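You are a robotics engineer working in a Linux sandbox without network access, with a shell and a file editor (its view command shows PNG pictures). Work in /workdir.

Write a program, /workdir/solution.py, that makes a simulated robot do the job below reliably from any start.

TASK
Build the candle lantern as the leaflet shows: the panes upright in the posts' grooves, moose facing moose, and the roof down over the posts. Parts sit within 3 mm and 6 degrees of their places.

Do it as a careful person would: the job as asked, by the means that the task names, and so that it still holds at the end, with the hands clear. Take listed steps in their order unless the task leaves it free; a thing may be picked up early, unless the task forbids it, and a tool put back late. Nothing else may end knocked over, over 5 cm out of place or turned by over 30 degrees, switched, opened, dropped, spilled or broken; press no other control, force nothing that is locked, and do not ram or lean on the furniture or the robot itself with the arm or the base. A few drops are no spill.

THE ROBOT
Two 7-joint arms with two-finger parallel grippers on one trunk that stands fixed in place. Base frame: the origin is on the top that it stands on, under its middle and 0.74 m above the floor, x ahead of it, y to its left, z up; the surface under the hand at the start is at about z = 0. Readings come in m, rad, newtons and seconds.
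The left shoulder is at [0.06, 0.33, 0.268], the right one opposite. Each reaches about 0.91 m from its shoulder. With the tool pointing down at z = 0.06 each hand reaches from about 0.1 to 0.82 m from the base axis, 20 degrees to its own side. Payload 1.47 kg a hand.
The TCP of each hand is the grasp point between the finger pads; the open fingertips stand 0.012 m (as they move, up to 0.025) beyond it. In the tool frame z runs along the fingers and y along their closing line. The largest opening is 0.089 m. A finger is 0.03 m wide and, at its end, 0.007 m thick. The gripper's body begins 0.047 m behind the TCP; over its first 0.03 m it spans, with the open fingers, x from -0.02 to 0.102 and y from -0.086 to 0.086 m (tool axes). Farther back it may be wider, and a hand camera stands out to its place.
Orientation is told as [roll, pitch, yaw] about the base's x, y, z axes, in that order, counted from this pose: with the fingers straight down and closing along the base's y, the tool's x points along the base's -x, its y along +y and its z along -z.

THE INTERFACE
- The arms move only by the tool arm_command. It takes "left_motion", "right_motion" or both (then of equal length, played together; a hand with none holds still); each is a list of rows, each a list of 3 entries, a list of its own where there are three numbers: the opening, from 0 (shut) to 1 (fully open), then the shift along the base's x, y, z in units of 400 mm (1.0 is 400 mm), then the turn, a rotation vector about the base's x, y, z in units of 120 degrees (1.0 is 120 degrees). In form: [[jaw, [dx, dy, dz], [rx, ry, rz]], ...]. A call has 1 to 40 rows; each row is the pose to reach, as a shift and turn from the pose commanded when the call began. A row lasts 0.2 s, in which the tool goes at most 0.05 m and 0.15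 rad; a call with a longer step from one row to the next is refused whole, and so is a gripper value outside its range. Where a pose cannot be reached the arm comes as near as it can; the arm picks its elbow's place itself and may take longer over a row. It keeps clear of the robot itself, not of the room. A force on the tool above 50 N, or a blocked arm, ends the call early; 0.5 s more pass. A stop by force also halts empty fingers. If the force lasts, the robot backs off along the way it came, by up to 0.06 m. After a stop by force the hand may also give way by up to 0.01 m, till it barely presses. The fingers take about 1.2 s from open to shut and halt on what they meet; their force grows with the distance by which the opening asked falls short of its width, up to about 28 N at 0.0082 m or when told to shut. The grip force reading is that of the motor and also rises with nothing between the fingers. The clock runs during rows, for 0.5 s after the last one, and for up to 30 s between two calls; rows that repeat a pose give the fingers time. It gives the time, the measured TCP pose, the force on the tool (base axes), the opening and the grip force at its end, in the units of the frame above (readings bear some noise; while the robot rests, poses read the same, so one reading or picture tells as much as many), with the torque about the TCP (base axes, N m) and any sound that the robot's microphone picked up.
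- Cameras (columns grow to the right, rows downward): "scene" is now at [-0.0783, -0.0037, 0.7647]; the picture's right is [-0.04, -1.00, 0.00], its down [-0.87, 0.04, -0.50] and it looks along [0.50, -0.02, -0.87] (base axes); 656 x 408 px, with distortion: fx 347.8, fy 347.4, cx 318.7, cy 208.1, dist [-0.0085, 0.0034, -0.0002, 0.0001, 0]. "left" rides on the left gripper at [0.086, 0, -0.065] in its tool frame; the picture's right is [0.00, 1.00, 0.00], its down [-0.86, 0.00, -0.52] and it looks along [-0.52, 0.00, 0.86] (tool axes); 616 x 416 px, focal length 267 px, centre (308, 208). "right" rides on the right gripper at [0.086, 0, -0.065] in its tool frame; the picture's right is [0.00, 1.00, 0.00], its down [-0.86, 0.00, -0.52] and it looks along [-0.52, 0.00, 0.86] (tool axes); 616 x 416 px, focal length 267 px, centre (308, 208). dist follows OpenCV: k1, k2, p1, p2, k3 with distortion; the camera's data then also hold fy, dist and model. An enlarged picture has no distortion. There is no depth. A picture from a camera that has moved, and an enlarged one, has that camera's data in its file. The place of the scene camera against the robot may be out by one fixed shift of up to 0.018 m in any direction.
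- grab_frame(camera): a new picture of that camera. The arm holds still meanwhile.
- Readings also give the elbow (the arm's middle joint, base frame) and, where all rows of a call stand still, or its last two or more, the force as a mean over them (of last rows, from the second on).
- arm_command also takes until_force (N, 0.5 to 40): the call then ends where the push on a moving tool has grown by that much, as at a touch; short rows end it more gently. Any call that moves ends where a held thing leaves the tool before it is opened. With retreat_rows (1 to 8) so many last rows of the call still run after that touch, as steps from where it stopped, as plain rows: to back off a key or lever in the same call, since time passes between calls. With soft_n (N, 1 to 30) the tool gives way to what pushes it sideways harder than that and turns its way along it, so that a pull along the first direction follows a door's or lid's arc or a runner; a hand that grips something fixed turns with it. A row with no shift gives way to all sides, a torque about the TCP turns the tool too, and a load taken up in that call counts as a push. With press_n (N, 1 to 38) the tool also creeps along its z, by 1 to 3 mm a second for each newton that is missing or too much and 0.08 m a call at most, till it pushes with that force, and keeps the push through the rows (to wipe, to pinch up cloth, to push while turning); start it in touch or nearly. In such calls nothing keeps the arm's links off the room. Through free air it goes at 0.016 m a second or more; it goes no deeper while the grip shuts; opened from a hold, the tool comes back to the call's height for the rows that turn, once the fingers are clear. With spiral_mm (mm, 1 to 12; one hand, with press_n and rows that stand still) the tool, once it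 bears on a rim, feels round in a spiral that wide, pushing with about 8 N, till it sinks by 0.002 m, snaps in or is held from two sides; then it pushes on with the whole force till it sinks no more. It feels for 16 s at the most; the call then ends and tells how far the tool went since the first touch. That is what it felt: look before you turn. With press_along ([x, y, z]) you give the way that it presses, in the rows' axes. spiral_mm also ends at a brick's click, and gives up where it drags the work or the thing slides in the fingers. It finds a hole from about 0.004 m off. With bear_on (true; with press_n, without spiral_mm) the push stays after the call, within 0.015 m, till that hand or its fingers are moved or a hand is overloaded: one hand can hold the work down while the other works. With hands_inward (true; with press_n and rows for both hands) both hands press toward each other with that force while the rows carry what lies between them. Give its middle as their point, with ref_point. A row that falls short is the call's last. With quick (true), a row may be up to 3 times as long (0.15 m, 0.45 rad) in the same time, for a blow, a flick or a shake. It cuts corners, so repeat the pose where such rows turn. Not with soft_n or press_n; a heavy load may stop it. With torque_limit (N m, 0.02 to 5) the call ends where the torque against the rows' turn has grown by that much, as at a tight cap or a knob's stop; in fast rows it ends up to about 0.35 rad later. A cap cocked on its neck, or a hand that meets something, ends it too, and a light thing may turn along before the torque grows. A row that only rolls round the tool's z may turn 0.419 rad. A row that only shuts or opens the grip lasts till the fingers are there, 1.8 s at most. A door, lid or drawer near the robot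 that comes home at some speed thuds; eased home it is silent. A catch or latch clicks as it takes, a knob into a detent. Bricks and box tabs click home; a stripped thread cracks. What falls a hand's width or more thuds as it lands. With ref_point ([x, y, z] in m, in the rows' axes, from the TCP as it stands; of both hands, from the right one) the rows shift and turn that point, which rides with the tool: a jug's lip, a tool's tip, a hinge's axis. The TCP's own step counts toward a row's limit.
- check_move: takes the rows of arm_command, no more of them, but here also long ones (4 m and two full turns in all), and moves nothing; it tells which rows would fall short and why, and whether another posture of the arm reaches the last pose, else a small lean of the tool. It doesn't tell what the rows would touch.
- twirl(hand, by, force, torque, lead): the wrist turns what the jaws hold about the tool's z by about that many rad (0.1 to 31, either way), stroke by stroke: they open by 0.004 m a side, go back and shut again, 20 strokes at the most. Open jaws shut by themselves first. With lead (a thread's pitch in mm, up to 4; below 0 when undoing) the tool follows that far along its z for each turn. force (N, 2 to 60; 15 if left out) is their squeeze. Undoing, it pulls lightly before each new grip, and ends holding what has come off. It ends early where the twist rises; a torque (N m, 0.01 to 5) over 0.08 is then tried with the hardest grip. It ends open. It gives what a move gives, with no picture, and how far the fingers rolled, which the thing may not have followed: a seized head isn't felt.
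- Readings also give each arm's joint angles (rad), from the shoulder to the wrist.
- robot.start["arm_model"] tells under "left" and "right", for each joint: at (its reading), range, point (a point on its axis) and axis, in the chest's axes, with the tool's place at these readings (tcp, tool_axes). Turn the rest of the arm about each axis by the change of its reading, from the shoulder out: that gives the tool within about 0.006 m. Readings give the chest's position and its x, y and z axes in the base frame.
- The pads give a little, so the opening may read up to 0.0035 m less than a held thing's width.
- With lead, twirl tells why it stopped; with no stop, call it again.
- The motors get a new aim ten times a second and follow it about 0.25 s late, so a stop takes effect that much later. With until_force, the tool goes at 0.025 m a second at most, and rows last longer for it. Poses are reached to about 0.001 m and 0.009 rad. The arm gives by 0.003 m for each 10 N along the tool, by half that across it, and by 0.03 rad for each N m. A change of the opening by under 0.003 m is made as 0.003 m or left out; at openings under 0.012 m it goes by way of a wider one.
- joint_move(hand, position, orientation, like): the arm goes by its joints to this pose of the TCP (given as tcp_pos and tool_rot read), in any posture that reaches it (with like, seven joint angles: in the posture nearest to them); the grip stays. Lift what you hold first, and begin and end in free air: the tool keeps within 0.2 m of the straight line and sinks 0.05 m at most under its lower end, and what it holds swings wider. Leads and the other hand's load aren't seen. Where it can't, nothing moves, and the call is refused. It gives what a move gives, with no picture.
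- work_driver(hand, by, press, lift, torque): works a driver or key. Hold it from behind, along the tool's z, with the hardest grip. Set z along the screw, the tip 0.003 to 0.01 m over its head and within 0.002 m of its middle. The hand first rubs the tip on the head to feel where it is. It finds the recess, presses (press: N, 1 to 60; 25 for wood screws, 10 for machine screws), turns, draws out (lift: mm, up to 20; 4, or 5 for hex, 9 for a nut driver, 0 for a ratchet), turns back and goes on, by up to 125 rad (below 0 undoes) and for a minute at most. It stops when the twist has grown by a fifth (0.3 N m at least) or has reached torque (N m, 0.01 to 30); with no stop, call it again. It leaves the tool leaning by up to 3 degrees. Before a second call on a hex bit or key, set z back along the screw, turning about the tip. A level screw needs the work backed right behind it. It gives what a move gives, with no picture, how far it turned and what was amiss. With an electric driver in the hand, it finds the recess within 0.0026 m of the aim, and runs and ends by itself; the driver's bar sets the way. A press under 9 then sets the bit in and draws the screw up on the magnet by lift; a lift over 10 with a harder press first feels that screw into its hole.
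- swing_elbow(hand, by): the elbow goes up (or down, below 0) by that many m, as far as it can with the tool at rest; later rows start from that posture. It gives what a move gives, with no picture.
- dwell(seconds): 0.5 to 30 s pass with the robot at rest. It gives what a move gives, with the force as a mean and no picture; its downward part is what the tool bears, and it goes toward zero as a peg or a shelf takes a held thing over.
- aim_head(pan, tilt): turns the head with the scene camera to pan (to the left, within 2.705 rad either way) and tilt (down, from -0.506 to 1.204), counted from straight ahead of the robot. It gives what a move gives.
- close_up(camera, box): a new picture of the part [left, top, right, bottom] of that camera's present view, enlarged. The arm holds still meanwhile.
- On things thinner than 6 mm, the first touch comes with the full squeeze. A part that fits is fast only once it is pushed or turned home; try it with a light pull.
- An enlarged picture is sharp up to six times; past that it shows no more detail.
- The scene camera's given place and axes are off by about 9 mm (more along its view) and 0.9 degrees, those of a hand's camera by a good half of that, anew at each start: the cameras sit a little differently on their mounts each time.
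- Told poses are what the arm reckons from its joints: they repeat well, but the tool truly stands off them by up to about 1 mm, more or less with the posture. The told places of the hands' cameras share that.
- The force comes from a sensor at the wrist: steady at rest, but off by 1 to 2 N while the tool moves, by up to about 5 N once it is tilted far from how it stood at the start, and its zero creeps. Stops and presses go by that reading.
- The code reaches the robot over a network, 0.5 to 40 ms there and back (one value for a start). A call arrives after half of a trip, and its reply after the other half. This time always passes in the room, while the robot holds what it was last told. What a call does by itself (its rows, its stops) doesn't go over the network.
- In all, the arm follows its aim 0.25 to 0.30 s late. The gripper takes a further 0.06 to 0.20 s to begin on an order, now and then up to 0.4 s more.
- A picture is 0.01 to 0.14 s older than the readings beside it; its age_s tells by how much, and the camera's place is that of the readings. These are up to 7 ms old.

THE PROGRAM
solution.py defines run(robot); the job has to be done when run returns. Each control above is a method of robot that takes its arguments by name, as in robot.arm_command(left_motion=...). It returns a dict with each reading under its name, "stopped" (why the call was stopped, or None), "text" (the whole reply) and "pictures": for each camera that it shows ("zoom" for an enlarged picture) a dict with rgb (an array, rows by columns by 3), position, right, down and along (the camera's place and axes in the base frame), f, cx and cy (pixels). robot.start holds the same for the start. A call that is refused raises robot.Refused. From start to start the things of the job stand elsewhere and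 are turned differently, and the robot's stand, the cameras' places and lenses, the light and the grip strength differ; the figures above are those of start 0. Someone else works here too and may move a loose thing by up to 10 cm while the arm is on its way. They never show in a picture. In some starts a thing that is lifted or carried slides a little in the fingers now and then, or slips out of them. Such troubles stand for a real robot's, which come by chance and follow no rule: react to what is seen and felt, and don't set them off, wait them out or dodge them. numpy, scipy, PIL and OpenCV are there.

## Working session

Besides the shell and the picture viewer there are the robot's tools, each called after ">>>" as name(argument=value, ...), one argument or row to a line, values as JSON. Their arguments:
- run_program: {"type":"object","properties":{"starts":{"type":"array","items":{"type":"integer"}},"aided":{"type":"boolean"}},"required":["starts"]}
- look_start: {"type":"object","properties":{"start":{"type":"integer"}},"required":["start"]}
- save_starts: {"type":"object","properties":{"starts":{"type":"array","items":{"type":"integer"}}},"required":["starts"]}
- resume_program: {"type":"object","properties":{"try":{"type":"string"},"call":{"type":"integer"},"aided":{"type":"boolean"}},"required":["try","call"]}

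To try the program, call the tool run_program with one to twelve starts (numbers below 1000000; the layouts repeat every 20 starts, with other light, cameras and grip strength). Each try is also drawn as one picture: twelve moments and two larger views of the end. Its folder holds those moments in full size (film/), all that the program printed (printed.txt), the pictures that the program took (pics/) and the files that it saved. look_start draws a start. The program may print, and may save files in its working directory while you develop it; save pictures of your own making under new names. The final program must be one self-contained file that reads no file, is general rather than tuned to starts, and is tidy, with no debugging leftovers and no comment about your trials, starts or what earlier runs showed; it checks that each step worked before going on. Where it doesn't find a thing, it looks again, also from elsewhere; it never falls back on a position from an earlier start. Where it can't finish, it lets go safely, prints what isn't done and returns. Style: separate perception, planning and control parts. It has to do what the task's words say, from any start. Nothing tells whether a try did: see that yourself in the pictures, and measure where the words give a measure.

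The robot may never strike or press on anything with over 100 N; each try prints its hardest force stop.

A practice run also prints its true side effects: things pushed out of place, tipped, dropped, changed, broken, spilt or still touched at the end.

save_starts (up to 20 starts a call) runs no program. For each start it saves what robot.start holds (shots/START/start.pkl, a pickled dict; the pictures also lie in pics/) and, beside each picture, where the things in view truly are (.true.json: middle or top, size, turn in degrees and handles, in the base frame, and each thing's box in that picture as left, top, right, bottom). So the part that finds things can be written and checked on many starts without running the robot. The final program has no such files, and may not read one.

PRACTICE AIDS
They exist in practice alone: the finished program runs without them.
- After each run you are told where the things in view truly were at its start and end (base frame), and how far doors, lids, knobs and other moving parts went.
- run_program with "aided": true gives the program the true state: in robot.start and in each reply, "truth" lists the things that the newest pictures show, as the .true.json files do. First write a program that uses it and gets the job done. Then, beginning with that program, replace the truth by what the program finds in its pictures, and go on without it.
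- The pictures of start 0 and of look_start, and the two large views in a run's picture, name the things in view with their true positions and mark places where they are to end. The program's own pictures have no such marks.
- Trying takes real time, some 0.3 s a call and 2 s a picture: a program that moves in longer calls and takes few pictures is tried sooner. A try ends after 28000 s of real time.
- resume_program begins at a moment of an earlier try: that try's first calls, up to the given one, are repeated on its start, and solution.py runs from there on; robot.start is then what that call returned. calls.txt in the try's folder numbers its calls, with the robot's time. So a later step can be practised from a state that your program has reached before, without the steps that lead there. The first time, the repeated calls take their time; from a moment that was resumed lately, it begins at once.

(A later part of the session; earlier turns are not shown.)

```bash
cd /workdir; cat dev/p5_control.py dev/p9_debug.py; cat dev/x_blind.py; cat inj.sh
```

```text
# ======================================================================================
# Control: the arms and the cameras
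# ======================================================================================

SHIFT_UNIT, TURN_UNIT, MOST_ROWS = 0.4, np.radians(120), 40


class Setback(Exception):
    """A step did not work; the job takes stock and tries again."""


class FallsShort(Setback):
    """An arm did not get as far as it was told."""


class Arm:
    """One arm with its gripper and its camera."""

    def __init__(self, robot, side, bench):
        self.robot, self.side, self.bench = robot, side, bench
        self.hand = Thing(HAND, np.eye(4))
        self.load = self.grip = None
        self.rest = None    # the joint angles when parked
        self.note(robot.start)
        self.aim, self.opening = self.hand.pose, min(self.width, FULL_OPENING)
        self.lens = Camera.of_picture(robot.start["pictures"][side])
        self.mount = CAMERA_MOUNT

    def note(self, reply):
        turn = Rotation.from_euler("xyz", reply[f"{self.side}_tool_rot"]).as_rotvec()
        self.hand.place = pose(reply[f"{self.side}_tcp_pos"], turn)
        self.width = reply[f"{self.side}_grip_width"]
        self.force = reply[f"{self.side}_force"][2]
        self.joints = reply[f"{self.side}_joint angles"]

    @property
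    def roll(self):
        """The wrist's angle, which the elbow may carry a little beyond the usual range."""
        by_joint = np.pi + (self.joints[6] if self.side == "left" else -self.joints[6])
        return by_joint + wrap(wrist_angle(self.side, self.aim) - by_joint)

    def rows(self, poses):
        rows, last = [], np.zeros(3)
        for T in poses:
            turn = turn_between(self.aim, T)
            turn = min((turn + k * 2 * np.pi * unit(turn) for k in (-1, 0, 1)),
                       key=lambda other: np.linalg.norm(other - last))
            shift = T[:3, 3] - self.aim[:3, 3]
            rows.append([self.opening / FULL_OPENING, (shift / SHIFT_UNIT).tolist(), (turn / TURN_UNIT).tolist()])
            last = turn
        return rows

    def can_follow(self, poses):
        try:
            return "fall short" not in self.robot.check_move(**{f"{self.side}_motion": self.rows(poses)})["text"]
        except self.robot.Refused:
            return False

    def follow(self, poses, guard=None):
        """Goes through the poses.  Returns False if a touch of `guard` newtons ended that early."""
        options = {"until_force": guard} if guard else {}
        for first in range(0, len(poses), MOST_ROWS):
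            piece = poses[first:first + MOST_ROWS]
            reply = self.robot.arm_command(**{f"{self.side}_motion": self.rows(piece)}, **options)
            self.note(reply)
            astray = (reply["stopped"] or distance(piece[-1], self.hand.pose) > 2 * MM
                      or np.linalg.norm(turn_between(piece[-1], self.hand.pose)) > 0.012)
            self.aim = blend(piece[-1], self.hand.pose, 1.0 if astray else 0.2)
            self.check_load()
            if reply["stopped"]:
                if guard:
                    return False
                raise Setback(f"the {self.side} arm was stopped: {reply['stopped']}")
            if astray and "out of reach" in reply["text"]:
                raise FallsShort(f"the {self.side} arm falls short")
        return True

    def free_elbow(self):
        """Backs off and swings the elbow over the top, which takes a folded arm away from the trunk."""
        self.go(shifted(self.aim, (0, 0, 0.04)), step=0.008)
        for by in (0.2, -0.14):
            self.note(self.robot.swing_elbow(hand=self.side, by=by))

    def check_load(self):
        if self.load and self.width < self.grip.width - min(0.008, self.grip.width / 2):
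            lost, self.load = self.load, None
            self.bench.lose(lost)
            raise Setback(f"the {lost.shape.name} slipped out of the fingers")

    def go(self, goal, step=0.035, turn_step=0.12, guard=None):
        return self.follow(straight(self.aim, goal, step, turn_step), guard)

    def settle(self, goal, within=0.7 * MM):
        """Goes to the goal and takes out what the arm's friction leaves of the way.  Returns False
        if it touched something."""
        if not self.go(goal, step=0.005, guard=4):
            return False
        for _ in range(2):
            miss = (goal - self.hand.pose)[:3, 3] * (1, 1, 0)
            if np.linalg.norm(miss) > within:
                self.follow([shifted(self.aim, miss)] * 2)
        return True

    def can_work_at(self, hands, margin):
        """Whether the arm gets to these poses, one after the other, with this much to spare."""
        way, roll = [self.aim], self.roll
        for hand in hands:
            above = at_height(hand, max(0.28, hand[2, 3] + 0.06))
            way += crossing(self.side, way[-1], roll, above, 0.15, 0.7)
            way += [shifted(hand, shift) for shift in square(margin, 0)] + [above]
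            roll = wrist_angle(self.side, above)
        return self.can_follow(way[1:])

    def way_to(self, goal):
        """A way up, across above everything and down to the goal; None if the arm has none."""
        load = [apply(self.load.place, self.load.shape.skeleton[::3])] if self.load else []
        things = self.bench.things(but=[self.load, self.bench.mast, self.bench.wall])
        across, opening = crossing(self.side, self.aim, self.roll, goal), round(self.width, 3)
        if (clearance(goal, opening if self.load else self.opening, things) < 0
                or any(clearance(hand, opening, [self.bench.wall], load) < 0 for hand in across)):
            return None
        hangs = max((self.aim[2, 3] - apply(self.aim, points)[:, 2].min() for points in load), default=0)
        least = safe_height(across, max(HOVER, POST_TOP + SLIDE_ROOM + hangs), opening, things, load)
        for height in (least, least + 0.08):
            way = [self.aim]
            if self.aim[2, 3] < height - 2 * MM:
                way += straight(self.aim, at_height(self.aim, height), 0.035)
                way += way[-1:]
            way += crossing(self.side, way[-1], self.roll, at_height(goal, max(height, goal[2, 3])))
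            if distance(way[-1], goal) > 0.1 * MM:
                way += way[-1:] + straight(way[-1], goal, 0.025)
            if self.can_follow(way[:0:-(len(way) // MOST_ROWS + 1)][::-1]):
                return way[1:]
        return None

    def visit(self, choices):
        """Goes to the first of these poses that the arm can reach.  Returns whether there was one."""
        for goal in choices[:12]:
            way = self.way_to(goal)
            if way:
                return self.follow(way)
        return False

    def travel(self, goal):
        if not self.visit([goal]):
            raise Setback(f"the {self.side} arm finds no way")

    def swing_to(self, goal, **posture):
        """Goes by the joints, through free air.  Returns whether the arm has such a pose."""
        angles = Rotation.from_matrix(goal[:3, :3]).as_euler("xyz")
        try:
            self.note(self.robot.joint_move(hand=self.side, position=goal[:3, 3].tolist(),
                                            orientation=angles.tolist(), **posture))
        except self.robot.Refused:
            return False
        self.aim = self.hand.pose
        self.check_load()
        return distance(self.aim, goal) < 0.01

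    def park(self):
        """Gets out of the way; with a load, it stays over the bench."""
        goal = (WAITING if self.load else PARKED)[self.side]
        if lean_of(self.aim) > 1.0:
            self.go(at_height(self.aim, OFFER_HEIGHT + 0.06))
            if not self.swing_to(goal, like=self.rest):
                raise Setback(f"the {self.side} arm finds no way back")
        elif distance(self.aim, goal) > 0.02:
            self.travel(goal)
        self.rest = self.rest or self.joints

    def offer(self, choices):
        """Holds the load up in the first of these poses that the arm has."""
        self.park()
        for goal in choices[:20]:
            if self.swing_to(shifted(goal, 0.06 * UP)):
                return self.go(goal, step=0.015)
        raise Setback(f"the {self.side} arm cannot hold the {self.load.shape.name} up")

    def set_opening(self, opening):
        self.opening = opening
        self.follow([self.aim] * 2)

    def grasp(self, part, grip):
        """Shuts the fingers on a part, which must prove as wide as this way of gripping it says.  Round
        a wide one they close only as far as full force needs, lest they miss it and grow into the bench."""
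        self.set_opening(grip.width - 0.012 if grip.width > 0.05 else 0.0)
        if not -min(0.004, grip.width / 2) < self.width - grip.width < 0.004 + grip.width / 20:
            self.set_opening(grip.opening)
            raise Setback(f"the fingers missed the {part.shape.name}")
        self.load, self.grip = part, grip
        part.place, part.holder = in_fingers(part.shape, inverse(self.hand.pose) @ part.pose), self.hand

    def look(self, points):
        """An enlarged picture of these points."""
        box = self.lens.at(self.hand.pose @ self.mount).box_round(points)
        picture = self.robot.close_up(camera=self.side, box=box)["pictures"]["zoom"]
        camera = Camera.of_picture(picture)
        hand = camera.pose @ inverse(CAMERA_MOUNT)
        hand[:3, 3] = self.hand.pose[:3, 3]
        self.hand.place = hand
        return View(picture["rgb"], camera.at(hand @ self.mount), hand, round(self.width, 3))

    def look_at(self, *things, margin=0.012):
        points = np.vstack([thing.points()[::2] for thing in things])
        return self.look(np.vstack([points + shift for shift in square(margin, 0)]))


class Head:
    """The scene camera, which stays aimed at the bench."""

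    def __init__(self, robot):
        self.robot = robot
        self.correction = np.eye(4)
        self.lens = None

    def aim(self, pan, tilt):
        self.robot.aim_head(pan=pan, tilt=tilt)
        self.lens = Camera.of_picture(self.robot.grab_frame(camera="scene")["pictures"]["scene"])

    def look(self, points):
        box = self.lens.at(self.lens.pose @ self.correction).box_round(points)
        picture = self.robot.close_up(camera="scene", box=box)["pictures"]["zoom"]
        camera = Camera.of_picture(picture)
        return View(picture["rgb"], camera.at(camera.pose @ self.correction))

    def look_at_bench(self):
        return self.look([(x, y, z) for x, z in ((-0.03, 0), (0.62, 0.14)) for y in (-0.46, 0.46)])


# ---------------- DEBUG (dev only) ----------------
import re as _re, time as _time, pickle as _pickle, sys as _sys
np.set_printoptions(suppress=True, precision=2, linewidth=200)
_LOG = open('log.txt', 'w'); _N = [0]; _T0 = _time.time(); _TRUTH = {}; _CALLS = [0]
def _log(*a): print('%4.0f c%d' % (_time.time() - _T0, _CALLS[0]), *a, file=_LOG, flush=True)
def _p(T): return '%s y%.1f r%s' % ((T[:3, 3] * 1e3).round(1), np.degrees(yaw_of(T)), (np.array([-T[1, 2], T[0, 2]]) * 1e3).round(0))
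_best = EdgeFit.best
def _best2(self):
    f = _best(self); v = self.view
    if not hasattr(v, 'number'): v.number = _N[0]; _N[0] += 1; v.drawn = v.rgb.astype(np.uint8).copy(); v.lines = 0
    P, N = visible_edges(v.camera, self.shape, f.pose, self.blockers, 2000)
    if len(P):
        uv = v.camera.pixels(apply(f.pose, P)); found = v.nearest_edges(uv, N, 1.5)[1]
        for (a, b), ok in zip(np.rint(uv).astype(int), found): v.drawn[b, a] = (0, 255, 255) if ok else (0, 0, 255)
    v.lines += 1
    cv2.putText(v.drawn, '%d %s %.2f' % (v.number, self.shape.name, f.support), (4, 13 * v.lines), 0, .4, (255, 255, 255), 1)
    cv2.imwrite('v%03d.png' % v.number, v.drawn[..., ::-1])
    d = inverse(self.frame) @ f.pose @ inverse(self.inner)
    _log('   fit v%d %s s%.2f n%d' % (v.number, self.shape.name, f.support, len(P)), _p(f.pose), 'd', (d[:3, 3] * 1e3).round(1), (Rotation.from_matrix(d[:3, :3]).as_rotvec() * 1e3).round(0))
    _pickle.dump(dict(rgb=v.rgb.astype(np.uint8), cam=(v.camera.pose, v.camera.f, v.camera.centre, v.camera.size), hand=v.hand, opening=v.opening, name=self.shape.name, guess=self.frame @ self.inner, frame=self.frame, spread=self.spread, pose=f.pose,
        blockers=[(s.normals, s.offsets) for s in self.blockers]), open('v%03d_%d.pkl' % (v.number, v.lines), 'wb')) if v.lines < 4 else None
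    return f
EdgeFit.best = _best2
class _Spy:
    def __init__(s, r): s.r = r; s.start = r.start; s.Refused = r.Refused
    def __getattr__(s, n):
        def call(**k):
            try: r = getattr(s.r, n)(**k)
            except s.r.Refused as e:
                _log('REFUSED', n, e); raise
            _CALLS[0] += 1
            if n == 'close_up' and 'truth' in r:
                for arm in _JOB[0].arms.values():
                    if arm.load:
                        ts = [t for t in r['truth'] if np.linalg.norm(np.array(t['centre']) - arm.hand.pose[:3, 3]) < 0.085]
                        for t in ts: _log('   TRUE in hand', t['name'], apply(inverse(arm.hand.pose), t['centre']) * 1e3, 'tilt', t.get('tilt'), 'yaw', round(np.degrees(wrap(np.radians(t['yaw']) - yaw_of(arm.hand.pose)))))
            if n == 'arm_command':
                for h in ('left', 'right'):
                    if h + '_motion' in k:
                        _log(' ', h[0], len(k[h + '_motion']), 'g%s' % k['until_force'] if 'until_force' in k else '', 't%.1f' % r['t'], (np.array(r[h + '_tcp_pos']) * 1e3).round(1), r[h + '_tool_rot'], 'F', r[h + '_force'], 'w', r[h + '_grip_width'], 'e%.2f' % r[h + '_elbow'][2], ('STOP ' + str(r['stopped']) + ' || ' + ('' if 'as much as was asked' in r['stopped'] else r['text'][:600].replace('\n', ' '))) if r['stopped'] else '', 'SHORT' if 'short' in r['text'] else '')
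                for l in r['text'].split('\n'):
                    if 'sound' in l or 'heard' in l or 'short' in l: _log('    TEXT', l[:300])
            elif n == 'check_move':
                if 'fall short' in r['text']: _log('  check', _re.sub(r'row [0-9, ]+ ', '', r['text'][:400].replace('\n', ' '))[:200])
            elif n not in ('close_up', 'grab_frame'): _log(' ', n, r.get('stopped'))
            return r
        return call
def _trace(cls, name):
    f = getattr(cls, name)
    def g(*a, **k):
        name == 'choose' or _log(name.upper(), *[x.side if isinstance(x, Arm) else x.shape.name if isinstance(x, Thing) else '' for x in a[1:]])
        try: r = f(*a, **k)
        except Setback as e:
            if not hasattr(e, 'told'): e.told = 1; _log('SETBACK', e)
            raise
        if name == 'calibrate': d = inverse(CAMERA_MOUNT) @ a[1].mount; _log('mount', d[:3, 3] * 1e3, Rotation.from_matrix(d[:3, :3]).as_rotvec() * 1e3, _p(a[0].bench.base.pose))
        if name == 'choose' and r: _log('plan %.2f' % r.cost, r.side, 'PUSH/LAY' if r.grip is None else 'SIDE w%.3f' % r.grip.width if r.seat is None else '', *[_p(h) for h in r.hands])
        if name == 'search': _log('searched', a[1].lost, a[1].fallen, a[1].middle * 1e3, 'lean %.0f' % np.degrees(lean_of(a[1].pose)))
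        if name in ('measure_load', 'feel_pane'): _log('grip', _p(a[1].load.place))
        if name == 'insert': _log('inserted', r, _p(inverse(a[0].bench.base.pose) @ a[1].load.pose) if a[1].load else '')
        return r
    setattr(cls, name, g)
for _n, _f in list(vars(Job).items()):
    if callable(_f) and _n not in ('__init__', 'use', 'next_parts', 'run', 'measure_seat', 'is_seated', 'holder', 'missing', 'work', 'pick_by_side', 'overview', 'plan_taking', 'look_over'): _trace(Job, _n)
_cal = calibrate_mount
def calibrate_mount(*a):
    r = _cal(*a); _log('   errors', r[2] * 1e3); return r
_JOB = []; _init = Job.__init__
def _init2(s, r): _JOB.append(s); _init(s, r)
Job.__init__ = _init2
_SNAP = True
def _snapshot(robot):
    job = _JOB[0]
    if not job.next_parts(): return
    v = job.head.look_at_bench()
    _pickle.dump(dict(rgb=v.rgb.astype(np.uint8), cam=(v.camera.pose, v.camera.f, v.camera.centre, v.camera.size), things=[(t.shape.name, t.pose) for t in job.bench.things()]), open('end.pkl', 'wb'))
_run = run
def run(robot):
    _run(_Spy(robot))
    if _SNAP: _snapshot(robot)
    print('real %.0fs, %d calls' % (_time.time() - _T0, _CALLS[0]))

# ---- dev only: the head is made blind to all things (not in layout 3)
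_loc = Bench.locate; _BLIND = []
def _loc2(b, view, thing, **k):
    if view.hand is None and _BLIND: return False
    r = _loc(b, view, thing, **k)
    if view.hand is not None and r: print('  located', thing.shape.name, (thing.pose[:2, 3] * 1e3).round())
    return r
Bench.locate = _loc2
_run3 = run
def run(robot):
    if not any(t['name'] == 'pillar candle' and t['centre'][1] > 0.35 for t in robot.start['truth']): _BLIND.append(1)
    _run3(robot)
#!/bin/bash
cd /workdir; ./build.sh; echo "_SEED = $1; _WHICH = lambda rng: $2" >> solution.py; cat dev/x_inject.py >> solution.py
```

```bash
cd /workdir; cat dev/p1_geom.py dev/p2_shapes.py
```

```text
"""Builds the candle lantern: candle, four posts, two moose panes, two pine panes, roof.

The file's sections are: geometry, the shapes of the parts, perception, planning, control, and the
job itself.  Lengths are in metres, angles in radians, poses are 4 x 4 matrices.
"""
import itertools
from contextlib import contextmanager
from dataclasses import dataclass, field
from functools import cached_property, lru_cache

import cv2
import numpy as np
from scipy import ndimage
from scipy.optimize import least_squares
from scipy.spatial import ConvexHull, KDTree
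from scipy.spatial.transform import Rotation

# ======================================================================================
# Geometry
# ======================================================================================

MM = 0.001
QUARTER = np.pi / 2
UP = np.array([0.0, 0.0, 1.0])


def pose(position=(0, 0, 0), turn=(0, 0, 0)):
    """The pose with this position and this rotation vector."""
    T = np.eye(4)
    T[:3, :3] = Rotation.from_rotvec(turn).as_matrix()
    T[:3, 3] = position
    return T


def upright(x, y, z=0.0, yaw=0.0):
    return pose((x, y, z), (0, 0, yaw))


def inverse(T):
    out = np.eye(4)
    out[:3, :3] = T[:3, :3].T
    out[:3, 3] = -T[:3, :3].T @ T[:3, 3]
    return out


def apply(T, points):
    return np.asarray(points, float) @ T[:3, :3].T + T[:3, 3]


def shifted(T, shift):
    """The pose moved along the base's axes."""
    return pose(shift) @ T


def yaw_of(T):
    return np.arctan2(T[1, 0], T[0, 0])


def lean_of(T):
    return np.arccos(np.clip(T[2, 2], -1, 1))


def turn_between(A, B):
    """The rotation vector, in the base's axes, that takes A's axes to B's."""
    return Rotation.from_matrix(B[:3, :3] @ A[:3, :3].T).as_rotvec()


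def distance(A, B):
    return np.linalg.norm(A[:3, 3] - B[:3, 3])


def blend(A, B, share):
    """The pose this share of the way from A to B."""
    T = pose(turn=share * turn_between(A, B)) @ A
    T[:3, 3] = A[:3, 3] + share * (B[:3, 3] - A[:3, 3])
    return T


def at_height(T, z):
    return shifted(T, (0, 0, z - T[2, 3]))


def straightened(T):
    """The pose of a part that leans in its block, once it is set upright there."""
    return upright(*apply(T, (0, 0, 0.009))[:2], T[2, 3], yaw_of(T))


def wrap(angle, period=2 * np.pi):
    return (angle + period / 2) % period - period / 2


def unit(v):
    v = np.asarray(v, float)
    return v / np.maximum(np.linalg.norm(v, axis=-1, keepdims=True), 1e-12)


def outward(most):
    """The whole numbers 0, -1, 1, -2, 2 and so on."""
    return np.array(sorted(range(-most, most + 1), key=abs))


def quarter_turns():
    return [upright(0, 0, 0, k * QUARTER) for k in range(4)]


class Solid:
    """A convex body: the points p with normals @ p <= offsets."""

    def __init__(self, normals, offsets):
        self.normals, self.offsets = np.asarray(normals, float), np.asarray(offsets, float)

    @classmethod
    def box(cls, low, high):
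        return cls(np.vstack([np.eye(3), -np.eye(3)]), np.r_[high, -np.asarray(low)])

    @classmethod
    def hull(cls, points):
        planes = np.unique(np.round(ConvexHull(points).equations, 7), axis=0)
        return cls(planes[:, :3], -planes[:, 3])

    def at(self, T):
        normals = self.normals @ T[:3, :3].T
        return Solid(normals, self.offsets + normals @ T[:3, 3])

    def gap(self, points):
        """A lower bound of each point's distance from the body; below 0 inside."""
        return (points @ self.normals.T - self.offsets).max(axis=-1)

    def hides(self, eye, points, grown):
        """Which of the points lie behind the body, seen from the eye."""
        start = self.normals @ eye - self.offsets - grown
        rate = (points - eye) @ self.normals.T
        rate = np.where(np.abs(rate) < 1e-12, 1e-12, rate)
        enter = np.where(rate < 0, -start / rate, 0).max(axis=1)
        leave = np.where(rate > 0, -start / rate, 1).min(axis=1)
        return enter < leave


# ======================================================================================
# The shapes of the parts.  Each has its origin in the middle of its foot, with z up.
# ======================================================================================

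BASE_HALF, BASE_TOP = 0.064, 0.022
POST_SPACING = 0.046
POST_HALF, POST_LENGTH, TENON = 0.010, 0.129, 0.014
POST_TOP = BASE_TOP - TENON + POST_LENGTH
GROOVE_FLOOR = 0.005
PANE_HALF, PANE_THICKNESS, PANE_HEIGHT = 0.0405, 0.003, 0.112
CANDLE_RADIUS, CANDLE_HEIGHT = 0.018, 0.060
CUP_TOP = 0.034
ROOF_HALF, ROOF_SKIRT, ROOF_RECESS = 0.0614, 0.0145, 0.012
RACK_TOP = 0.024


def square(half, z, depth=None, centre=(0, 0)):
    depth = half if depth is None else depth
    corners = [(half, depth), (-half, depth), (-half, -depth), (half, -depth)]
    return np.array([(centre[0] + x, centre[1] + y, z) for x, y in corners])


def circle(radius, z, count=24):
    angles = np.arange(count) * 2 * np.pi / count
    return np.stack([radius * np.cos(angles), radius * np.sin(angles), np.full(count, z)], axis=1)


def patch(half, z, depth=None, count=5):
    """Points spread over a level rectangle."""
    steps = np.linspace(-1, 1, count)
    return np.array([(half * i, (depth or half) * j, z) for i in steps for j in steps])


def fence(half, z, depth=None):
    """Points round a level rectangle."""
    corners = square(half, z, depth)
    return np.vstack([corners + s * (np.roll(corners, 1, 0) - corners) for s in (0, .25, .5, .75)])


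def between(starts, ends):
    return np.stack([starts, ends], axis=1).astype(float)


def path(points):
    return between(points[:-1], points[1:])


def loop(points):
    return between(points, np.roll(points, -1, axis=0))


def mantle(tones, ring, low, high, step=0.011):
    """Patches on the sides of a prism: the tones it may show, its middle, and its area as an outward vector."""
    def middles(length):
        count = max(1, round(length / step))
        return (np.arange(count) + 0.5) / count

    patches = []
    for corner, side in zip(ring, np.roll(ring, -1, axis=0) - ring):
        shares = list(itertools.product(middles(np.linalg.norm(side)), middles(high - low)))
        area = np.cross(side, UP) * (high - low) / len(shares)
        patches += [(tones, corner + along * side + (low + up * (high - low)) * UP, area) for along, up in shares]
    return patches


@dataclass(eq=False)
class Shape:
    """What a thing looks like and what room it takes."""
    name: str
    edges: np.ndarray                             # straight edges: (count, 2 ends, 3)
    solids: list
    columns: list = field(default_factory=list)   # rounded shafts: (ring at the foot, height of the top)
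    colours: list = field(default_factory=list)   # (colour, weight, points that show it)
    period: float = 2 * np.pi                     # the turn about z after which it looks the same
    skin: list = field(default_factory=list)      # coloured patches, to find it by when it has fallen
    sketch: np.ndarray = None                     # its main lines, to the same end
    telltale: np.ndarray = None                   # edges that nothing else is mistaken for

    def outline(self, eye):
        """The edges, with the two sides of each shaft as seen from the eye."""
        lines = [self.edges]
        for ring, top in self.columns:
            rays = (ring - eye) @ (1, 1j, 0)
            angles = np.angle(rays / rays.mean())
            sides = ring[[angles.argmin(), angles.argmax()]]
            lines.append(between(sides, sides * (1, 1, 0) + top * UP))
        return np.concatenate(lines)

    @cached_property
    def skeleton(self):
        """Points along all the edges."""
        spacing = 0.008
        lines = np.concatenate([self.outline(eye) for eye in square(1.0, 0)[:2]])
        runs = [np.linspace(a, b, int(np.linalg.norm(b - a) / spacing) + 2) for a, b in lines]
        points = np.vstack(runs)
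        return points[np.unique(np.round(points / spacing * 2), axis=0, return_index=True)[1]]

    @cached_property
    def radius(self):
        return np.linalg.norm(self.edges, axis=-1).max()

    @cached_property
    def middle(self):
        return self.edges[..., 2].max() / 2 * UP


def joined(name, members, period=2 * np.pi):
    """One shape made of several upright ones, each with its pose."""
    return Shape(name,
                 np.concatenate([apply(T, shape.edges) for shape, T in members]),
                 [solid.at(T) for shape, T in members for solid in shape.solids],
                 columns=[(apply(T, ring), top + T[2, 3]) for shape, T in members for ring, top in shape.columns],
                 colours=[(colour, weight, apply(T, points)) for shape, T in members
                          for colour, weight, points in shape.colours],
                 period=period)


def slab(half, depth, top, chamfer=0.0014):
    """The edges and the body of a board with a chamfered top."""
    face = square(half - chamfer, top, depth - chamfer)
    rim, foot = square(half, top - chamfer, depth), square(half, 0, depth)
    return [loop(face), loop(rim), between(rim, foot)], Solid.hull(np.vstack([face, rim, foot]))


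def base_shape():
    edges, board = slab(BASE_HALF, BASE_HALF, BASE_TOP)
    sockets = square(POST_SPACING, BASE_TOP)
    edges += [loop(square(0.0062, BASE_TOP, centre=socket)) for socket in sockets]
    edges += [loop(circle(0.0222, CUP_TOP)), loop(circle(0.0222, BASE_TOP))]
    cup = Solid.hull(np.vstack([circle(0.0222, CUP_TOP), circle(0.0222, 0.01)]))
    colours = [("pale", 1.0, np.vstack([fence(0.057, BASE_TOP), fence(0.032, BASE_TOP)])),
               ("pale", -0.8, fence(0.083, BASE_TOP / 2)),
               ("dark", 0.5, sockets), ("orange", 0.4, circle(0.021, CUP_TOP, 8))]
    return Shape("base", np.concatenate(edges), [board, cup], colours=colours, period=QUARTER)


def candle_shape():
    face, rim = circle(0.016, CANDLE_HEIGHT), circle(CANDLE_RADIUS, CANDLE_HEIGHT - 0.002)
    foot = circle(CANDLE_RADIUS, 0.002)
    colours = [("yellow", 1.0, patch(0.009, CANDLE_HEIGHT, count=3)),
               ("yellow", 0.4, patch(0.006, CANDLE_HEIGHT / 2, count=3)),
               ("yellow", -0.8, circle(0.045, CANDLE_HEIGHT / 2, 12))]
    skin = mantle(("wax",), circle(CANDLE_RADIUS, 0, 12), 0, CANDLE_HEIGHT)
    for z, normal in ((0, -UP), (CANDLE_HEIGHT, UP)):
        skin += [(("wax",), point, normal * np.pi * CANDLE_RADIUS ** 2 / 8) for point in circle(0.012, z, 8)]
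    wick = between(circle(0.0007, CANDLE_HEIGHT + 0.001, 4), circle(0.0007, CANDLE_HEIGHT + 0.006, 4))
    return Shape("candle", np.concatenate([loop(face), loop(rim), loop(foot)]),
                 [Solid.hull(np.vstack([face, rim, foot]))],
                 [(circle(CANDLE_RADIUS, 0.002, 90), CANDLE_HEIGHT - 0.002)], colours, 0, skin,
                 np.concatenate([loop(circle(0.017, z, 10)) for z in (0.001, CANDLE_HEIGHT - 0.001)]), wick)


def groove_edges():
    """The edges of a groove in a post's +x face: its flared mouth and its two long rims."""
    mouth = [(0.009, 0.0035), (GROOVE_FLOOR, 0.0035), (GROOVE_FLOOR, -0.0035), (0.009, -0.0035)]
    rims = [[(POST_HALF, y, POST_LENGTH - 0.005), (POST_HALF, y, TENON + 0.002)]
            for y in (0.0021, -0.0021)]
    return np.concatenate([path(np.array([(x, y, POST_LENGTH) for x, y in mouth])), rims])


def post_shape(grooved):
    """A post with its grooves in the +x and +y faces, or one whose grooves are not yet known."""
    def ring(z):
        return np.vstack([apply(T, [(POST_HALF, -0.009, z), (POST_HALF, 0.009, z)])
                          for T in quarter_turns()])

    top, rim, shoulder = square(0.009, POST_LENGTH), ring(POST_LENGTH - MM), ring(TENON)
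    neck, waist, tip = square(0.0059, TENON), square(0.0059, 0.003), square(0.0035, 0)
    edges = [between(neck, waist), loop(waist), loop(tip)]
    for k, T in enumerate(quarter_turns()):
        has_groove = grooved and k < 2
        gap = 0.0035 if has_groove else 0
        for x, z, inner in ((0.009, POST_LENGTH, gap), (POST_HALF, POST_LENGTH - MM, gap), (POST_HALF, TENON, 0.006)):
            edges.append(apply(T, [[(x, sign * inner, z), (x, sign * 0.009, z)] for sign in (1, -1)]))
        if has_groove:
            edges.append(apply(T, groove_edges()))
    solids = [Solid.hull(np.vstack([top, rim, shoulder])), Solid.hull(np.vstack([neck, waist, tip]))]
    spine = np.array([(0, 0, z) for z in (0.035, 0.06, 0.09, 0.12)])
    skin = (mantle(("walnut",), square(POST_HALF, 0), TENON, POST_LENGTH)
            + mantle(("walnut",), square(0.0059, 0), 0, TENON))
    ends = square(POST_HALF, TENON), square(POST_HALF, POST_LENGTH)
    sketch = np.concatenate([between(*ends), loop(ends[0]), loop(ends[1]), edges[0]])
    return Shape("post", np.concatenate(edges), solids, [(shoulder, POST_LENGTH - MM)], [("brown", 0.35, spine)],
                 2 * np.pi if grooved else QUARTER, skin, sketch, np.concatenate([edges[0], loop(shoulder)]))


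def pane_shape(name, colour, tone=None, sunk=0.0):
    """A pane with its width along x, or what shows of one that is sunk into a slot."""
    top, foot = (square(PANE_HALF, z, PANE_THICKNESS / 2) for z in (PANE_HEIGHT, sunk))
    sky = np.array([(x, 0, z) for x in (-0.034, -0.017, 0.017, 0.034) for z in (0.084, 0.104)])
    faces = np.array([(PANE_HALF, 0, 0), (-PANE_HALF, 0, 0)])
    bands = (((tone,), 0.088, PANE_HEIGHT), ((tone, "ink"), 0.014, 0.088), (("ink",), 0, 0.014))
    rim, horizon = np.vstack([faces, faces[::-1] + PANE_HEIGHT * UP]), faces + 0.0145 * UP
    return Shape(name, np.concatenate([loop(top), loop(foot), between(top, foot)]),
                 [Solid.hull(np.vstack([top, foot]))], colours=[(colour, 0.35, sky)], period=np.pi,
                 skin=[piece for tones, low, high in bands for piece in mantle(tones, faces, low, high)],
                 sketch=np.concatenate([loop(rim), [horizon]]),
                 telltale=np.concatenate([loop(top), between(top, top * (1, 1, 0.22))]))


def pane_end_shape():
    """The long edges of a pane's -x end, which faces the camera when the pane is in the fingers."""
    sides = [[(-PANE_HALF, y, 0.012), (-PANE_HALF, y, PANE_HEIGHT - 0.012)] for y in (-0.0015, 0.0015)]
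    return Shape("pane end", np.array(sides), [])


def roof_shape():
    foot, eaves, ridge = square(ROOF_HALF, 0), square(ROOF_HALF, ROOF_SKIRT), square(0.020, 0.0386)
    cap = circle(0.0187, 0.064)
    edges = [loop(foot), loop(eaves), between(foot, eaves), between(eaves, ridge), loop(cap)]
    chimney = np.vstack([circle(0.016, 0.03), cap, [(0, 0, 0.070)]])
    colours = [("copper", 1.0, np.vstack([fence(0.052, 0.02), fence(0.03, 0.033)])),
               ("copper", -0.8, fence(0.080, 0.01))]
    return Shape("roof", np.concatenate(edges),
                 [Solid.hull(np.vstack([foot, eaves, ridge])), Solid.hull(chimney)],
                 colours=colours, period=QUARTER)


def rack_shape(name, half, depth, around, period):
    edges, board = slab(half, depth, RACK_TOP)
    colours = [("pale", 0.5, fence(half - 0.007, RACK_TOP, depth - 0.007)),
               ("pale", -0.4, fence(half + 0.018, RACK_TOP / 2, depth + 0.018))] + around
    return Shape(name, np.concatenate(edges), [board], colours=colours, period=period)


def block_shape(name, low, high):
    corners = np.array(list(itertools.product(*zip(low, high))))
    sides = [between(corners[::2], corners[1::2]), loop(corners[[1, 3, 7, 5]])]
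    return Shape(name, np.concatenate(sides), [Solid.box(low, high)])


def leaflet_shape():
    """The leaflet on its stand, with its origin in the middle of its front foot, facing -x."""
    face = np.array([(0, 0.21, 0), (0, -0.21, 0), (0.132, -0.21, 0.265), (0.132, 0.21, 0.265)])
    back = np.array([(0.2, 0.21, 0), (0.2, -0.21, 0)])
    across = np.linspace(-0.2, 0.2, 11)
    paper = [(0.004, y, 0.008) for y in across]
    paper += [(z / 2, y, z) for z in (0.03, 0.06) for y in (-0.203, 0.203)]
    beside = [(-0.010, y, 0) for y in across]
    beside += [(z / 2, y, z) for z in (0.008, 0.03, 0.06) for y in (-0.222, 0.222)]
    return Shape("leaflet", loop(face), [Solid.hull(np.vstack([face, back]))],
                 colours=[("white", 1.0, np.array(paper)), ("white", -1.0, np.array(beside))])


BASE, CANDLE, ROOF, LEAFLET = base_shape(), candle_shape(), roof_shape(), leaflet_shape()
POST, PLAIN_POST = post_shape(grooved=True), post_shape(grooved=False)
MOOSE, PINE = pane_shape("moose pane", "orange", "amber"), pane_shape("pine pane", "green", "leaf")
PANES = (MOOSE, PINE)
SLOTTED_PANE, PANE_END = pane_shape("pane", "print", sunk=0.0187), pane_end_shape()
POST_RACK = rack_shape("post block", 0.052, 0.052, [("brown", -0.8, fence(0.085, 0.06))], QUARTER)
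PANE_RACK = rack_shape("pane block", 0.100, 0.046, [("print", -0.8, fence(0.115, 0.09, 0.09))], np.pi)
MAST = block_shape("mast", (-0.06, -0.03, 0), (0.03, 0.03, 0.7))
PATCH = block_shape("patch of the bench", (-0.07, -0.07, 0), (0.07, 0.07, 0.06))
REGION = block_shape("region of the bench", (-0.2, -0.2, 0), (0.2, 0.2, 0.22))
NEIGHBOUR = block_shape("next bench place", (0.1, 0.46, 0), (0.7, 0.8, 0.15))
WALL = block_shape("wall", (0.175, -0.7, 0), (0.3, 0.7, 0.7))    # counted from the leaflet's front foot

# Where the parts stand in their blocks at first.
POST_HOLES = [upright(x, y, RACK_TOP - TENON) for x, y, _ in square(0.030, 0)]
PANE_SLOTS = [upright(x, y, 0.006) for x, y, _ in square(0.050, 0, 0.028)]

# Where they are to end, on the base.  Each post turns its grooves toward its two neighbours.
POST_SEATS = [T @ upright(-POST_SPACING, -POST_SPACING, BASE_TOP - TENON) for T in quarter_turns()]
PANE_SEATS = [T @ upright(0, -POST_SPACING, BASE_TOP) for T in quarter_turns()]
SEATS = {CANDLE: [upright(0, 0, BASE_TOP)], POST: POST_SEATS, PLAIN_POST: POST_SEATS,
         MOOSE: PANE_SEATS, PINE: PANE_SEATS, ROOF: [upright(0, 0, POST_TOP - ROOF_RECESS)]}
LEAFLET_STEPS = ((CANDLE,), (POST, PLAIN_POST), (MOOSE,), (PINE,), (ROOF,))

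# The hand's frame has its origin at the TCP.  With the fingers pointing down, its z is up, its y
# is their closing line, and the camera sits on the -x side.
FULL_OPENING, TIP_HALF = 0.0888, 0.011
CAMERA_MOUNT = pose((-0.0864, 0, 0.065), (0, -np.radians(31.13), 0)) @ pose(turn=unit((1, 1, 0)) * np.pi)


def finger_reach(opening):
    """How far the fingertips stand beyond the TCP."""
    return 0.025 - 0.013 * (opening / FULL_OPENING) ** 3


def hand_bodies(opening):
    """The corners of the two fingers, their linkage, the wrist and the camera."""
    bodies = []
    for side in (1, -1):
        tip = square(TIP_HALF, -finger_reach(opening), 0.004, (0, side * (opening / 2 + 0.004)))
        pad = square(0.016, 0.0, 0.007, (0, side * (opening / 2 + 0.007)))
        root = square(0.020, 0.047, 0.016, (0, side * (opening / 2 + 0.016)))
        bodies.append(np.vstack([tip, pad, root]))
    for half, depth, centre, heights in ((0.020, 0.062 + 0.27 * opening, (0, 0), (0.044, 0.10)),
                                         (0.050, 0.062, (0, 0), (0.072, 0.25)),
                                         (0.054, 0.040, (-0.054, 0), (0.047, 0.15))):
        bodies.append(np.vstack([square(half, z, depth, centre) for z in heights]))
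    return bodies


@lru_cache(maxsize=None)
def hand_solids(opening):
    return [Solid.hull(body) for body in hand_bodies(opening)]


def hand_shape(opening):
    """A hand as an obstacle for the other one."""
    rings = [np.reshape(body, (-1, 4, 3)) for body in hand_bodies(opening)]
    edges = [loop(ring) for body in rings for ring in body] + [between(body[0], body[-1]) for body in rings]
    return Shape("other hand", np.concatenate(edges), hand_solids(opening))


HAND = Shape("hand", np.zeros((0, 2, 3)), [])


class Thing:
    """A thing on the bench.  Its place counts from what it stands in, or else from the robot."""

    def __init__(self, shape, place, holder=None):
        self.shape, self.place, self.holder = shape, place, holder
        self.home = None       # a part as it last stood
        self.lost = False      # it is not where it was last seen
        self.fallen = False    # it may lie or lean any way

    @property
    def pose(self):
        return self.place if self.holder is None else self.holder.pose @ self.place

    @property
    def held(self):
        return self.holder is not None and self.holder.shape is HAND

    @property
    def middle(self):
        return apply(self.pose, self.shape.middle)

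    def put(self, T, holder=None):
        self.place, self.holder = T if holder is None else inverse(holder.pose) @ T, holder

    def solids(self):
        return [solid.at(self.pose) for solid in self.shape.solids]

    def points(self):
        return apply(self.pose, self.shape.skeleton)
```

```bash
cd /workdir; ls runs/032_start7 | head -20; cat runs/032_start7/printed.txt; ./ctx 032_start7 'SETBACK the roof slipped' 30 60 | cut -c1-220
```

```text
calls.txt
end.pkl
film
film.png
log.txt
pics
printed.txt
solution.py
v000.png
v000_1.pkl
v000_2.pkl
v000_3.pkl
v001.png
v001_1.pkl
v001_2.pkl
v001_3.pkl
v002.png
v002_1.pkl
v003.png
v003_1.pkl
  located base [171.  83.]
  located post block [367. 411.]
  located pane block [ 304. -231.]
  located candle [374. -77.]
  located roof [  55. -145.]
Setback: the post is not where it was seen
Setback: the moose pane is not in its seat
Setback: the roof slipped out of the fingers
Setback: the roof is not between the fingers
Setback: the roof is not between the fingers
Setback: the roof is not where it was seen
Setback: the roof is not between the fingers
Setback: the roof is not to be found
Setback: the roof is not to be found
Setback: the roof is not where it was seen
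Not done: roof
real 1317s, 633 calls
c422 r 5 g4 [145.5 52.2 228.2] [0.002, -0.002, 2.29] F [0.2, -0.1, -0.6] w 0.0028 e0.39 
c423 r 28 g6 [145.2 52.6 124.9] [0.003, 0.0, 2.29] F [0.4, -0.2, 0.8] w 0.0028 e0.39 TOUCH row 28
c423 inserted True [-46.1 0.6 21.8] y89.9 r[2. 1.]
c423 LET_GO right base
c424 r 2 [145.2 52.6 124.9] [0.003, 0.0, 2.29] F [0.5, 0.0, 0.2] w 0.0241 e0.39 
c425 r 4 [145.9 51.9 165.1] [0.002, 0.0, 2.29] F [0.1, 0.1, 0.2] w 0.0241 e0.41 
c425 INSPECT right pine pane 
c427 r 11 [178.7 28.2 194.7] [-0.003, 0.0, -2.948] F [0.5, 0.1, 0.1] w 0.0241 e0.47 
c428 fit v76 lantern s0.83 n446 [179.5 83.2 0. ] y41.3  d [0.2 0.2 0. ] [0. 0. 1.]
c428 fit v76 pine pane s0.92 n24 [144.9 52.7 22. ] y131.2 r[1. -2.] d [-0. 0.2 0. ] [-2. 0. -2.]
c428 FETCH 
c428 TAKE 
c429 check right hand would fall short: (row 4: the arm would meet the robot's body; short by 0.007 m and 0.0 rad; another posture of the arm reaches the last pose)
c430 check right hand would fall short: (row 4: the arm would meet the robot's body; short by 0.007 m and 0.0 rad; another posture of the arm reaches the last pose)
c432 plan 2.23 right [54.8 -145.5 66. ] y-115.9  [179.5 83.2 191. ] y131.3 
c432 INSPECT right roof 
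c434 r 7 [134.5 -140.8 194.9] [-0.004, 0.004, -3.069] F [0.5, 0.1, 0.0] w 0.0599 e0.36 
c435 fit v77 roof s0.88 n354 [54.1 -145.9 0. ] y63.9  d [-0.7 0.5 0. ] [0. 0. -2.]
c436 plan 2.25 right [54.1 -145.9 66. ] y153.9  [179.5 83.2 191. ] y131.3 
c438 r 12 [54.1 -146. 121.1] [0.0, 0.002, 2.686] F [0.5, -0.4, 0.1] w 0.0599 e0.42 
c438 PICK_BY_TOP right 
c439 r 12 g6 [53.9 -146.1 66.1] [0.0, 0.0, 2.688] F [0.5, 0.1, 0.3] w 0.0599 e0.44 
c440 fit v78 roof s0.66 n321 [54.4 -146.2 0. ] y63.9  d [-0.1 -0.4 -0. ] [0. 0. 0.]
c441 r 2 [53.9 -146. 66.3] [-0.002, 0.0, 2.686] F [0.3, -0.8, 0.9] w 0.0375 e0.44 
c442 r 5 [54. -145.9 90.8] [-0.002, 0.0, 2.688] F [0.5, 0.3, -1.7] w 0.0375 e0.42 
c442 FIT right
c443 plan 0.11 right [179.2 83.6 191.3] y131.2 
c443 INSERT right 
c445 r 20 [207.1 -76.7 244. ] [0.007, 0.006, 2.067] F [0.2, 0.3, 0.0] w 0.0 e0.47 STOP stopped in row 14 (right hand): the held thing left the tool; the commanded pose is now 
c445 TEXT heard: thud
c445 SETBACK the roof slipped out of the fingers
c445 TAKE_STOCK
c447 r 20 [240.3 -540.1 399.7] [0.002, 0.003, -2.199] F [0.6, 0.1, -0.1] w 0.0 e0.30 
c448 fit v79 base s0.81 n335 [179.3 83.4 0. ] y41.1  d [1.3 0.4 0. ] [0. 0. -3.]
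c448 FETCH 
c448 SEARCH roof
c449 fit v80 roof s0.61 n115 [188.5 -108. 0. ] y30.5  d [0.9 6.1 0. ] [0. 0. 137.]
c449 fit v80 roof s0.39 n103 [223. -125.2 0. ] y66.3  d [-0.3 -6.4 0. ] [0. 0. -118.]
c449 fit v80 roof s0.46 n116 [166.6 -120.1 0. ] y19.5  d [8.3 2.9 0. ] [0. 0. -55.]
c449 INSPECT right roof 
c451 r 16 [203.8 -82.2 196. ] [0.0, 0.001, -2.098] F [0.2, -0.1, 0.1] w 0.0888 e0.30 
c452 fit v81 roof s0.56 n299 [188.5 -115.8 0. ] y28.5  d [-4. -6.7 0. ] [0. 0. -36.]
c452 searched False False [188.46 -115.8 32. ] lean 0
c452 TAKE 
c453 plan 0.21 right [188.5 -115.8 66. ] y118.5  [179.5 83.2 191. ] y131.3 
c453 INSPECT right roof 
c455 r 17 [203. -143. 195.3] [-0.004, -0.002, 2.067] F [0.2, 0.2, 0.2] w 0.0599 e0.37 
c456 fit v82 roof s0.53 n322 [183.6 -111.7 0. ] y24.8  d [-2.3 5.9 0. ] [0. 0. -64.]
c458 r 9 [218.8 -116.4 194.4] [0.0, 0.0, 3.117] F [0.2, 0.2, 0.1] w 0.0599 e0.33 
c459 fit v83 roof s0.57 n314 [190. -115.6 0. ] y28.9  d [1.4 -0.5 0. ] [0. 0. 7.]
c460 plan 0.21 right [190. -115.6 66. ] y-151.1  [179.5 83.2 191. ] y131.3 
c462 r 9 [189.5 -115.3 120.5] [0.0, -0.002, -2.639] F [0.4, -0.2, -0.2] w 0.0599 e0.28 
c462 PICK_BY_TOP right 
c463 r 11 g6 [190.5 -115.7 68.5] [0.002, 0.002, -2.639] F [0.0, -0.3, 1.8] w 0.0599 e0.27 TOUCH row 11
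c463 SETBACK the roof is not between the fingers
c463 TAKE_STOCK
c465 r 20 [238.2 -540.8 400.2] [-0.007, -0.002, -2.199] F [0.4, 0.3, 0.2] w 0.0599 e0.33 
c466 fit v84 base s0.79 n335 [179.2 83.3 0. ] y41.0  d [1.3 0.4 0. ] [0. 0. -4.]
c466 FETCH 
c466 SEARCH roof
c467 fit v85 roof s0.63 n116 [192. -112.9 0. ] y31.8  d [3.4 -4.1 0. ] [0. 0. 50.]
c467 fit v85 roof s0.43 n115 [208. -107.7 0. ] y26.4  d [-5.5 2.3 0. ] [0. 0. 117.]
c467 fit v85 roof s0.41 n115 [202.9 -125.3 0. ] y22.3  d [10.8 9.7 0. ] [0. 0. 45.]
c467 INSPECT right roof 
c469 r 16 [207. -87.6 194.5] [0.0, -0.009, -2.112] F [0.6, -0.1, 0.0] w 0.0888 e0.46 
c470 fit v86 roof s0.55 n299 [189.1 -116.6 0. ] y26.9  d [-4.4 -1.6 0. ] [0. 0. -84.]
c470 searched False False [189.06 -116.6 32. ] lean 0
c470 TAKE 
c471 plan 0.21 right [189.1 -116.6 66. ] y116.9  [179.5 83.2 191. ] y131.3 
c471 INSPECT right roof 
c473 r 18 [202.4 -143.3 194.7] [-0.004, 0.0, 2.044] F [0.3, 0.2, 0.2] w 0.0599 e0.48 
c474 fit v87 roof s0.52 n323 [184.4 -110.2 0. ] y25.8  d [-1.3 7.8 0. ] [0. 0. -20.]
c476 r 9 [219.3 -118. 195. ] [0.004, -0.004, 3.086] F [0.4, 0.3, 0.1] w 0.0599 e0.48 
c477 fit v88 roof s0.58 n312 [190.3 -114.2 0. ] y29.1  d [2.2 1.6 0. ] [0. 0. 37.]
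c478 plan 0.21 right [190.3 -114.2 66. ] y119.1  [179.5 83.2 191. ] y131.3 
c480 r 13 [189.8 -114.3 121.1] [0.0, 0.004, 2.08] F [0.2, 0.1, -0.1] w 0.0599 e0.52 
c480 PICK_BY_TOP right 
c481 r 12 g6 [190.2 -113.3 68. ] [-0.002, 0.004, 2.082] F [0.6, 0.2, 0.9] w 0.0599 e0.55 TOUCH row 12
c481 SETBACK the roof is not between the fingers
c481 TAKE_STOCK
c483 r 25 [239.8 -540.6 399.5] [0.002, 0.0, -2.201] F [0.2, 0.2, -0.2] w 0.0599 e0.31 
c484 fit v89 base s0.80 n335 [179.2 83.3 0. ] y41.1  d [5.8 -3.5 0. ] [0. 0. -3.]
c484 FETCH 
c484 SEARCH roof
c485 fit v90 roof s0.64 n116 [192. -111.7 0. ] y32.2  d [4. -3. 0.] [0. 0. 55.]
c485 fit v90 roof s0.42 n114 [207.3 -103.1 0. ] y18.9  d [-4.7 6.9 0. ] [0. 0. -17.]
c485 fit v90 roof s0.41 n115 [199.5 -126.7 0. ] y27.7  d [7.1 9.4 0. ] [0. 0. 136.]
c485 INSPECT right roof 
c487 r 16 [207.3 -86.8 194.6] [0.007, -0.007, -2.117] F [0.3, 0.0, -0.2] w 0.0888 e0.41 
c488 fit v91 roof s0.58 n300 [189.1 -116. 0. ] y27.1  d [-4.7 -2.1 0. ] [0. 0. -88.]
c488 searched False False [189.06 -115.99 32. ] lean 0
```

```bash
cd /workdir; cat runs/032_start2/printed.txt; grep -n 'SETBACK\|^.* FIT\|TAKE ' runs/032_start2/log.txt | cut -c1-160 | head -70
```

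```text
  located base [174. 180.]
  located post block [409. 247.]
  located pane block [ 362. -190.]
  located candle [433. 108.]
  located roof [ 194. -163.]
Setback: that pane shows the other picture
Setback: that pane shows the other picture
Setback: no way to reach the moose pane
Setback: no way to reach the moose pane
Setback: no way to reach the moose pane
Setback: no way to reach the moose pane
Setback: no way to reach the moose pane
Setback: no way to reach the moose pane
Setback: no way to reach the moose pane
Not done: moose pane, roof
real 780s, 385 calls
105:  93 c60 TAKE 
117: 110 c71 FIT left
140: 141 c84 TAKE 
152: 160 c95 FIT left
175: 192 c108 TAKE 
187: 207 c119 FIT left
210: 236 c132 TAKE 
222: 256 c143 FIT left
246: 299 c157 TAKE 
298: 358 c226 FIT left
323: 396 c241 TAKE 
328: 402 c245 SETBACK that pane shows the other picture
340: 409 c248 TAKE 
352: 431 c259 FIT left
389: 523 c283 TAKE 
407: 546 c301 FIT left
444: 639 c325 TAKE 
456: 656 c336 FIT left
496: 751 c363 TAKE 
509: 759 c375 SETBACK that pane shows the other picture
522: 767 c378 TAKE 
523: 767 c378 SETBACK no way to reach the moose pane
535: 769 c379 TAKE 
536: 769 c379 SETBACK no way to reach the moose pane
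548: 771 c380 TAKE 
549: 771 c380 SETBACK no way to reach the moose pane
561: 773 c381 TAKE 
562: 773 c381 SETBACK no way to reach the moose pane
574: 775 c382 TAKE 
575: 775 c382 SETBACK no way to reach the moose pane
587: 777 c383 TAKE 
588: 777 c383 SETBACK no way to reach the moose pane
600: 778 c384 TAKE 
601: 778 c384 SETBACK no way to reach the moose pane
```

```bash
cd /workdir; grep -n "roof" runs/032_start7/log.txt | grep fit | tail -12 | cut -c1-200; python3 - <<'E'
import cv2, numpy as np
ims=[cv2.imread(f'runs/032_start7/v{n:03d}.png') for n in (80,81,82,83)]
ims=[cv2.resize(i,(616,416)) for i in ims]
cv2.imwrite('m1.png',np.vstack([np.hstack(ims[:2]),np.hstack(ims[2:])]))
E
```

```text
870:1287 c610    fit v127 roof s0.43 n83 [187.1 -49.    0. ] y6.0 r[-0.  0.] d [-7.6  3.7  0. ] [ 0.  0. 25.]
871:1287 c610    fit v127 roof s0.39 n63 [192.8 -92.5   0. ] y32.3 r[-0.  0.] d [ 3.4 -7.4  0. ] [0. 0. 4.]
872:1287 c610    fit v127 roof s0.42 n53 [ 187.1 -113.2    0. ] y33.1 r[-0.  0.] d [-6.2  5.2  0. ] [ 0.  0. 97.]
874:1291 c613    fit v128 roof s0.40 n120 [205.9 109.2   0. ] y38.3 r[-0.  0.] d [-3.3 -2.1  0. ] [  0.   0. -51.]
875:1291 c613    fit v128 roof s0.51 n134 [246.2 156.3   0. ] y41.7 r[-0.  0.] d [-0.8 -1.5  0. ] [ 0.  0. 88.]
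876:1291 c613    fit v128 roof s0.44 n104 [266.2 124.9   0. ] y33.7 r[-0.  0.] d [-10.3  -4.9   0. ] [  0.   0. 109.]
883:1296 c617    fit v130 roof s0.62 n116 [ 191.6 -111.9    0. ] y31.0 r[-0.  0.] d [2.4 1.2 0. ] [  0.   0. 109.]
884:1296 c617    fit v130 roof s0.48 n103 [ 224.4 -123.4    0. ] y-25.3 r[-0.  0.] d [ 8.1 -1.1  0. ] [   0.    0. -152.]
887:1301 c620    fit v131 roof s0.54 n274 [ 187.2 -112.3    0. ] y27.2 r[-0.  0.] d [-4.  2.  0.] [  0.   0. -66.]
889:1304 c623    fit v132 roof s0.56 n314 [ 190.2 -113.8    0. ] y29.7 r[-0.  0.] d [-2.2 -0.8  0. ] [  0.   0. -22.]
895:1308 c627    fit v133 roof s0.55 n325 [ 183.3 -107.5    0. ] y25.9 r[-0.  0.] d [-2.8  8.8  0. ] [  0.   0. -66.]
897:1313 c630    fit v134 roof s0.52 n301 [ 189.  -115.1    0. ] y27.3 r[-0.  0.] d [-1.7 -0.5  0. ] [  0.   0. -41.]
```

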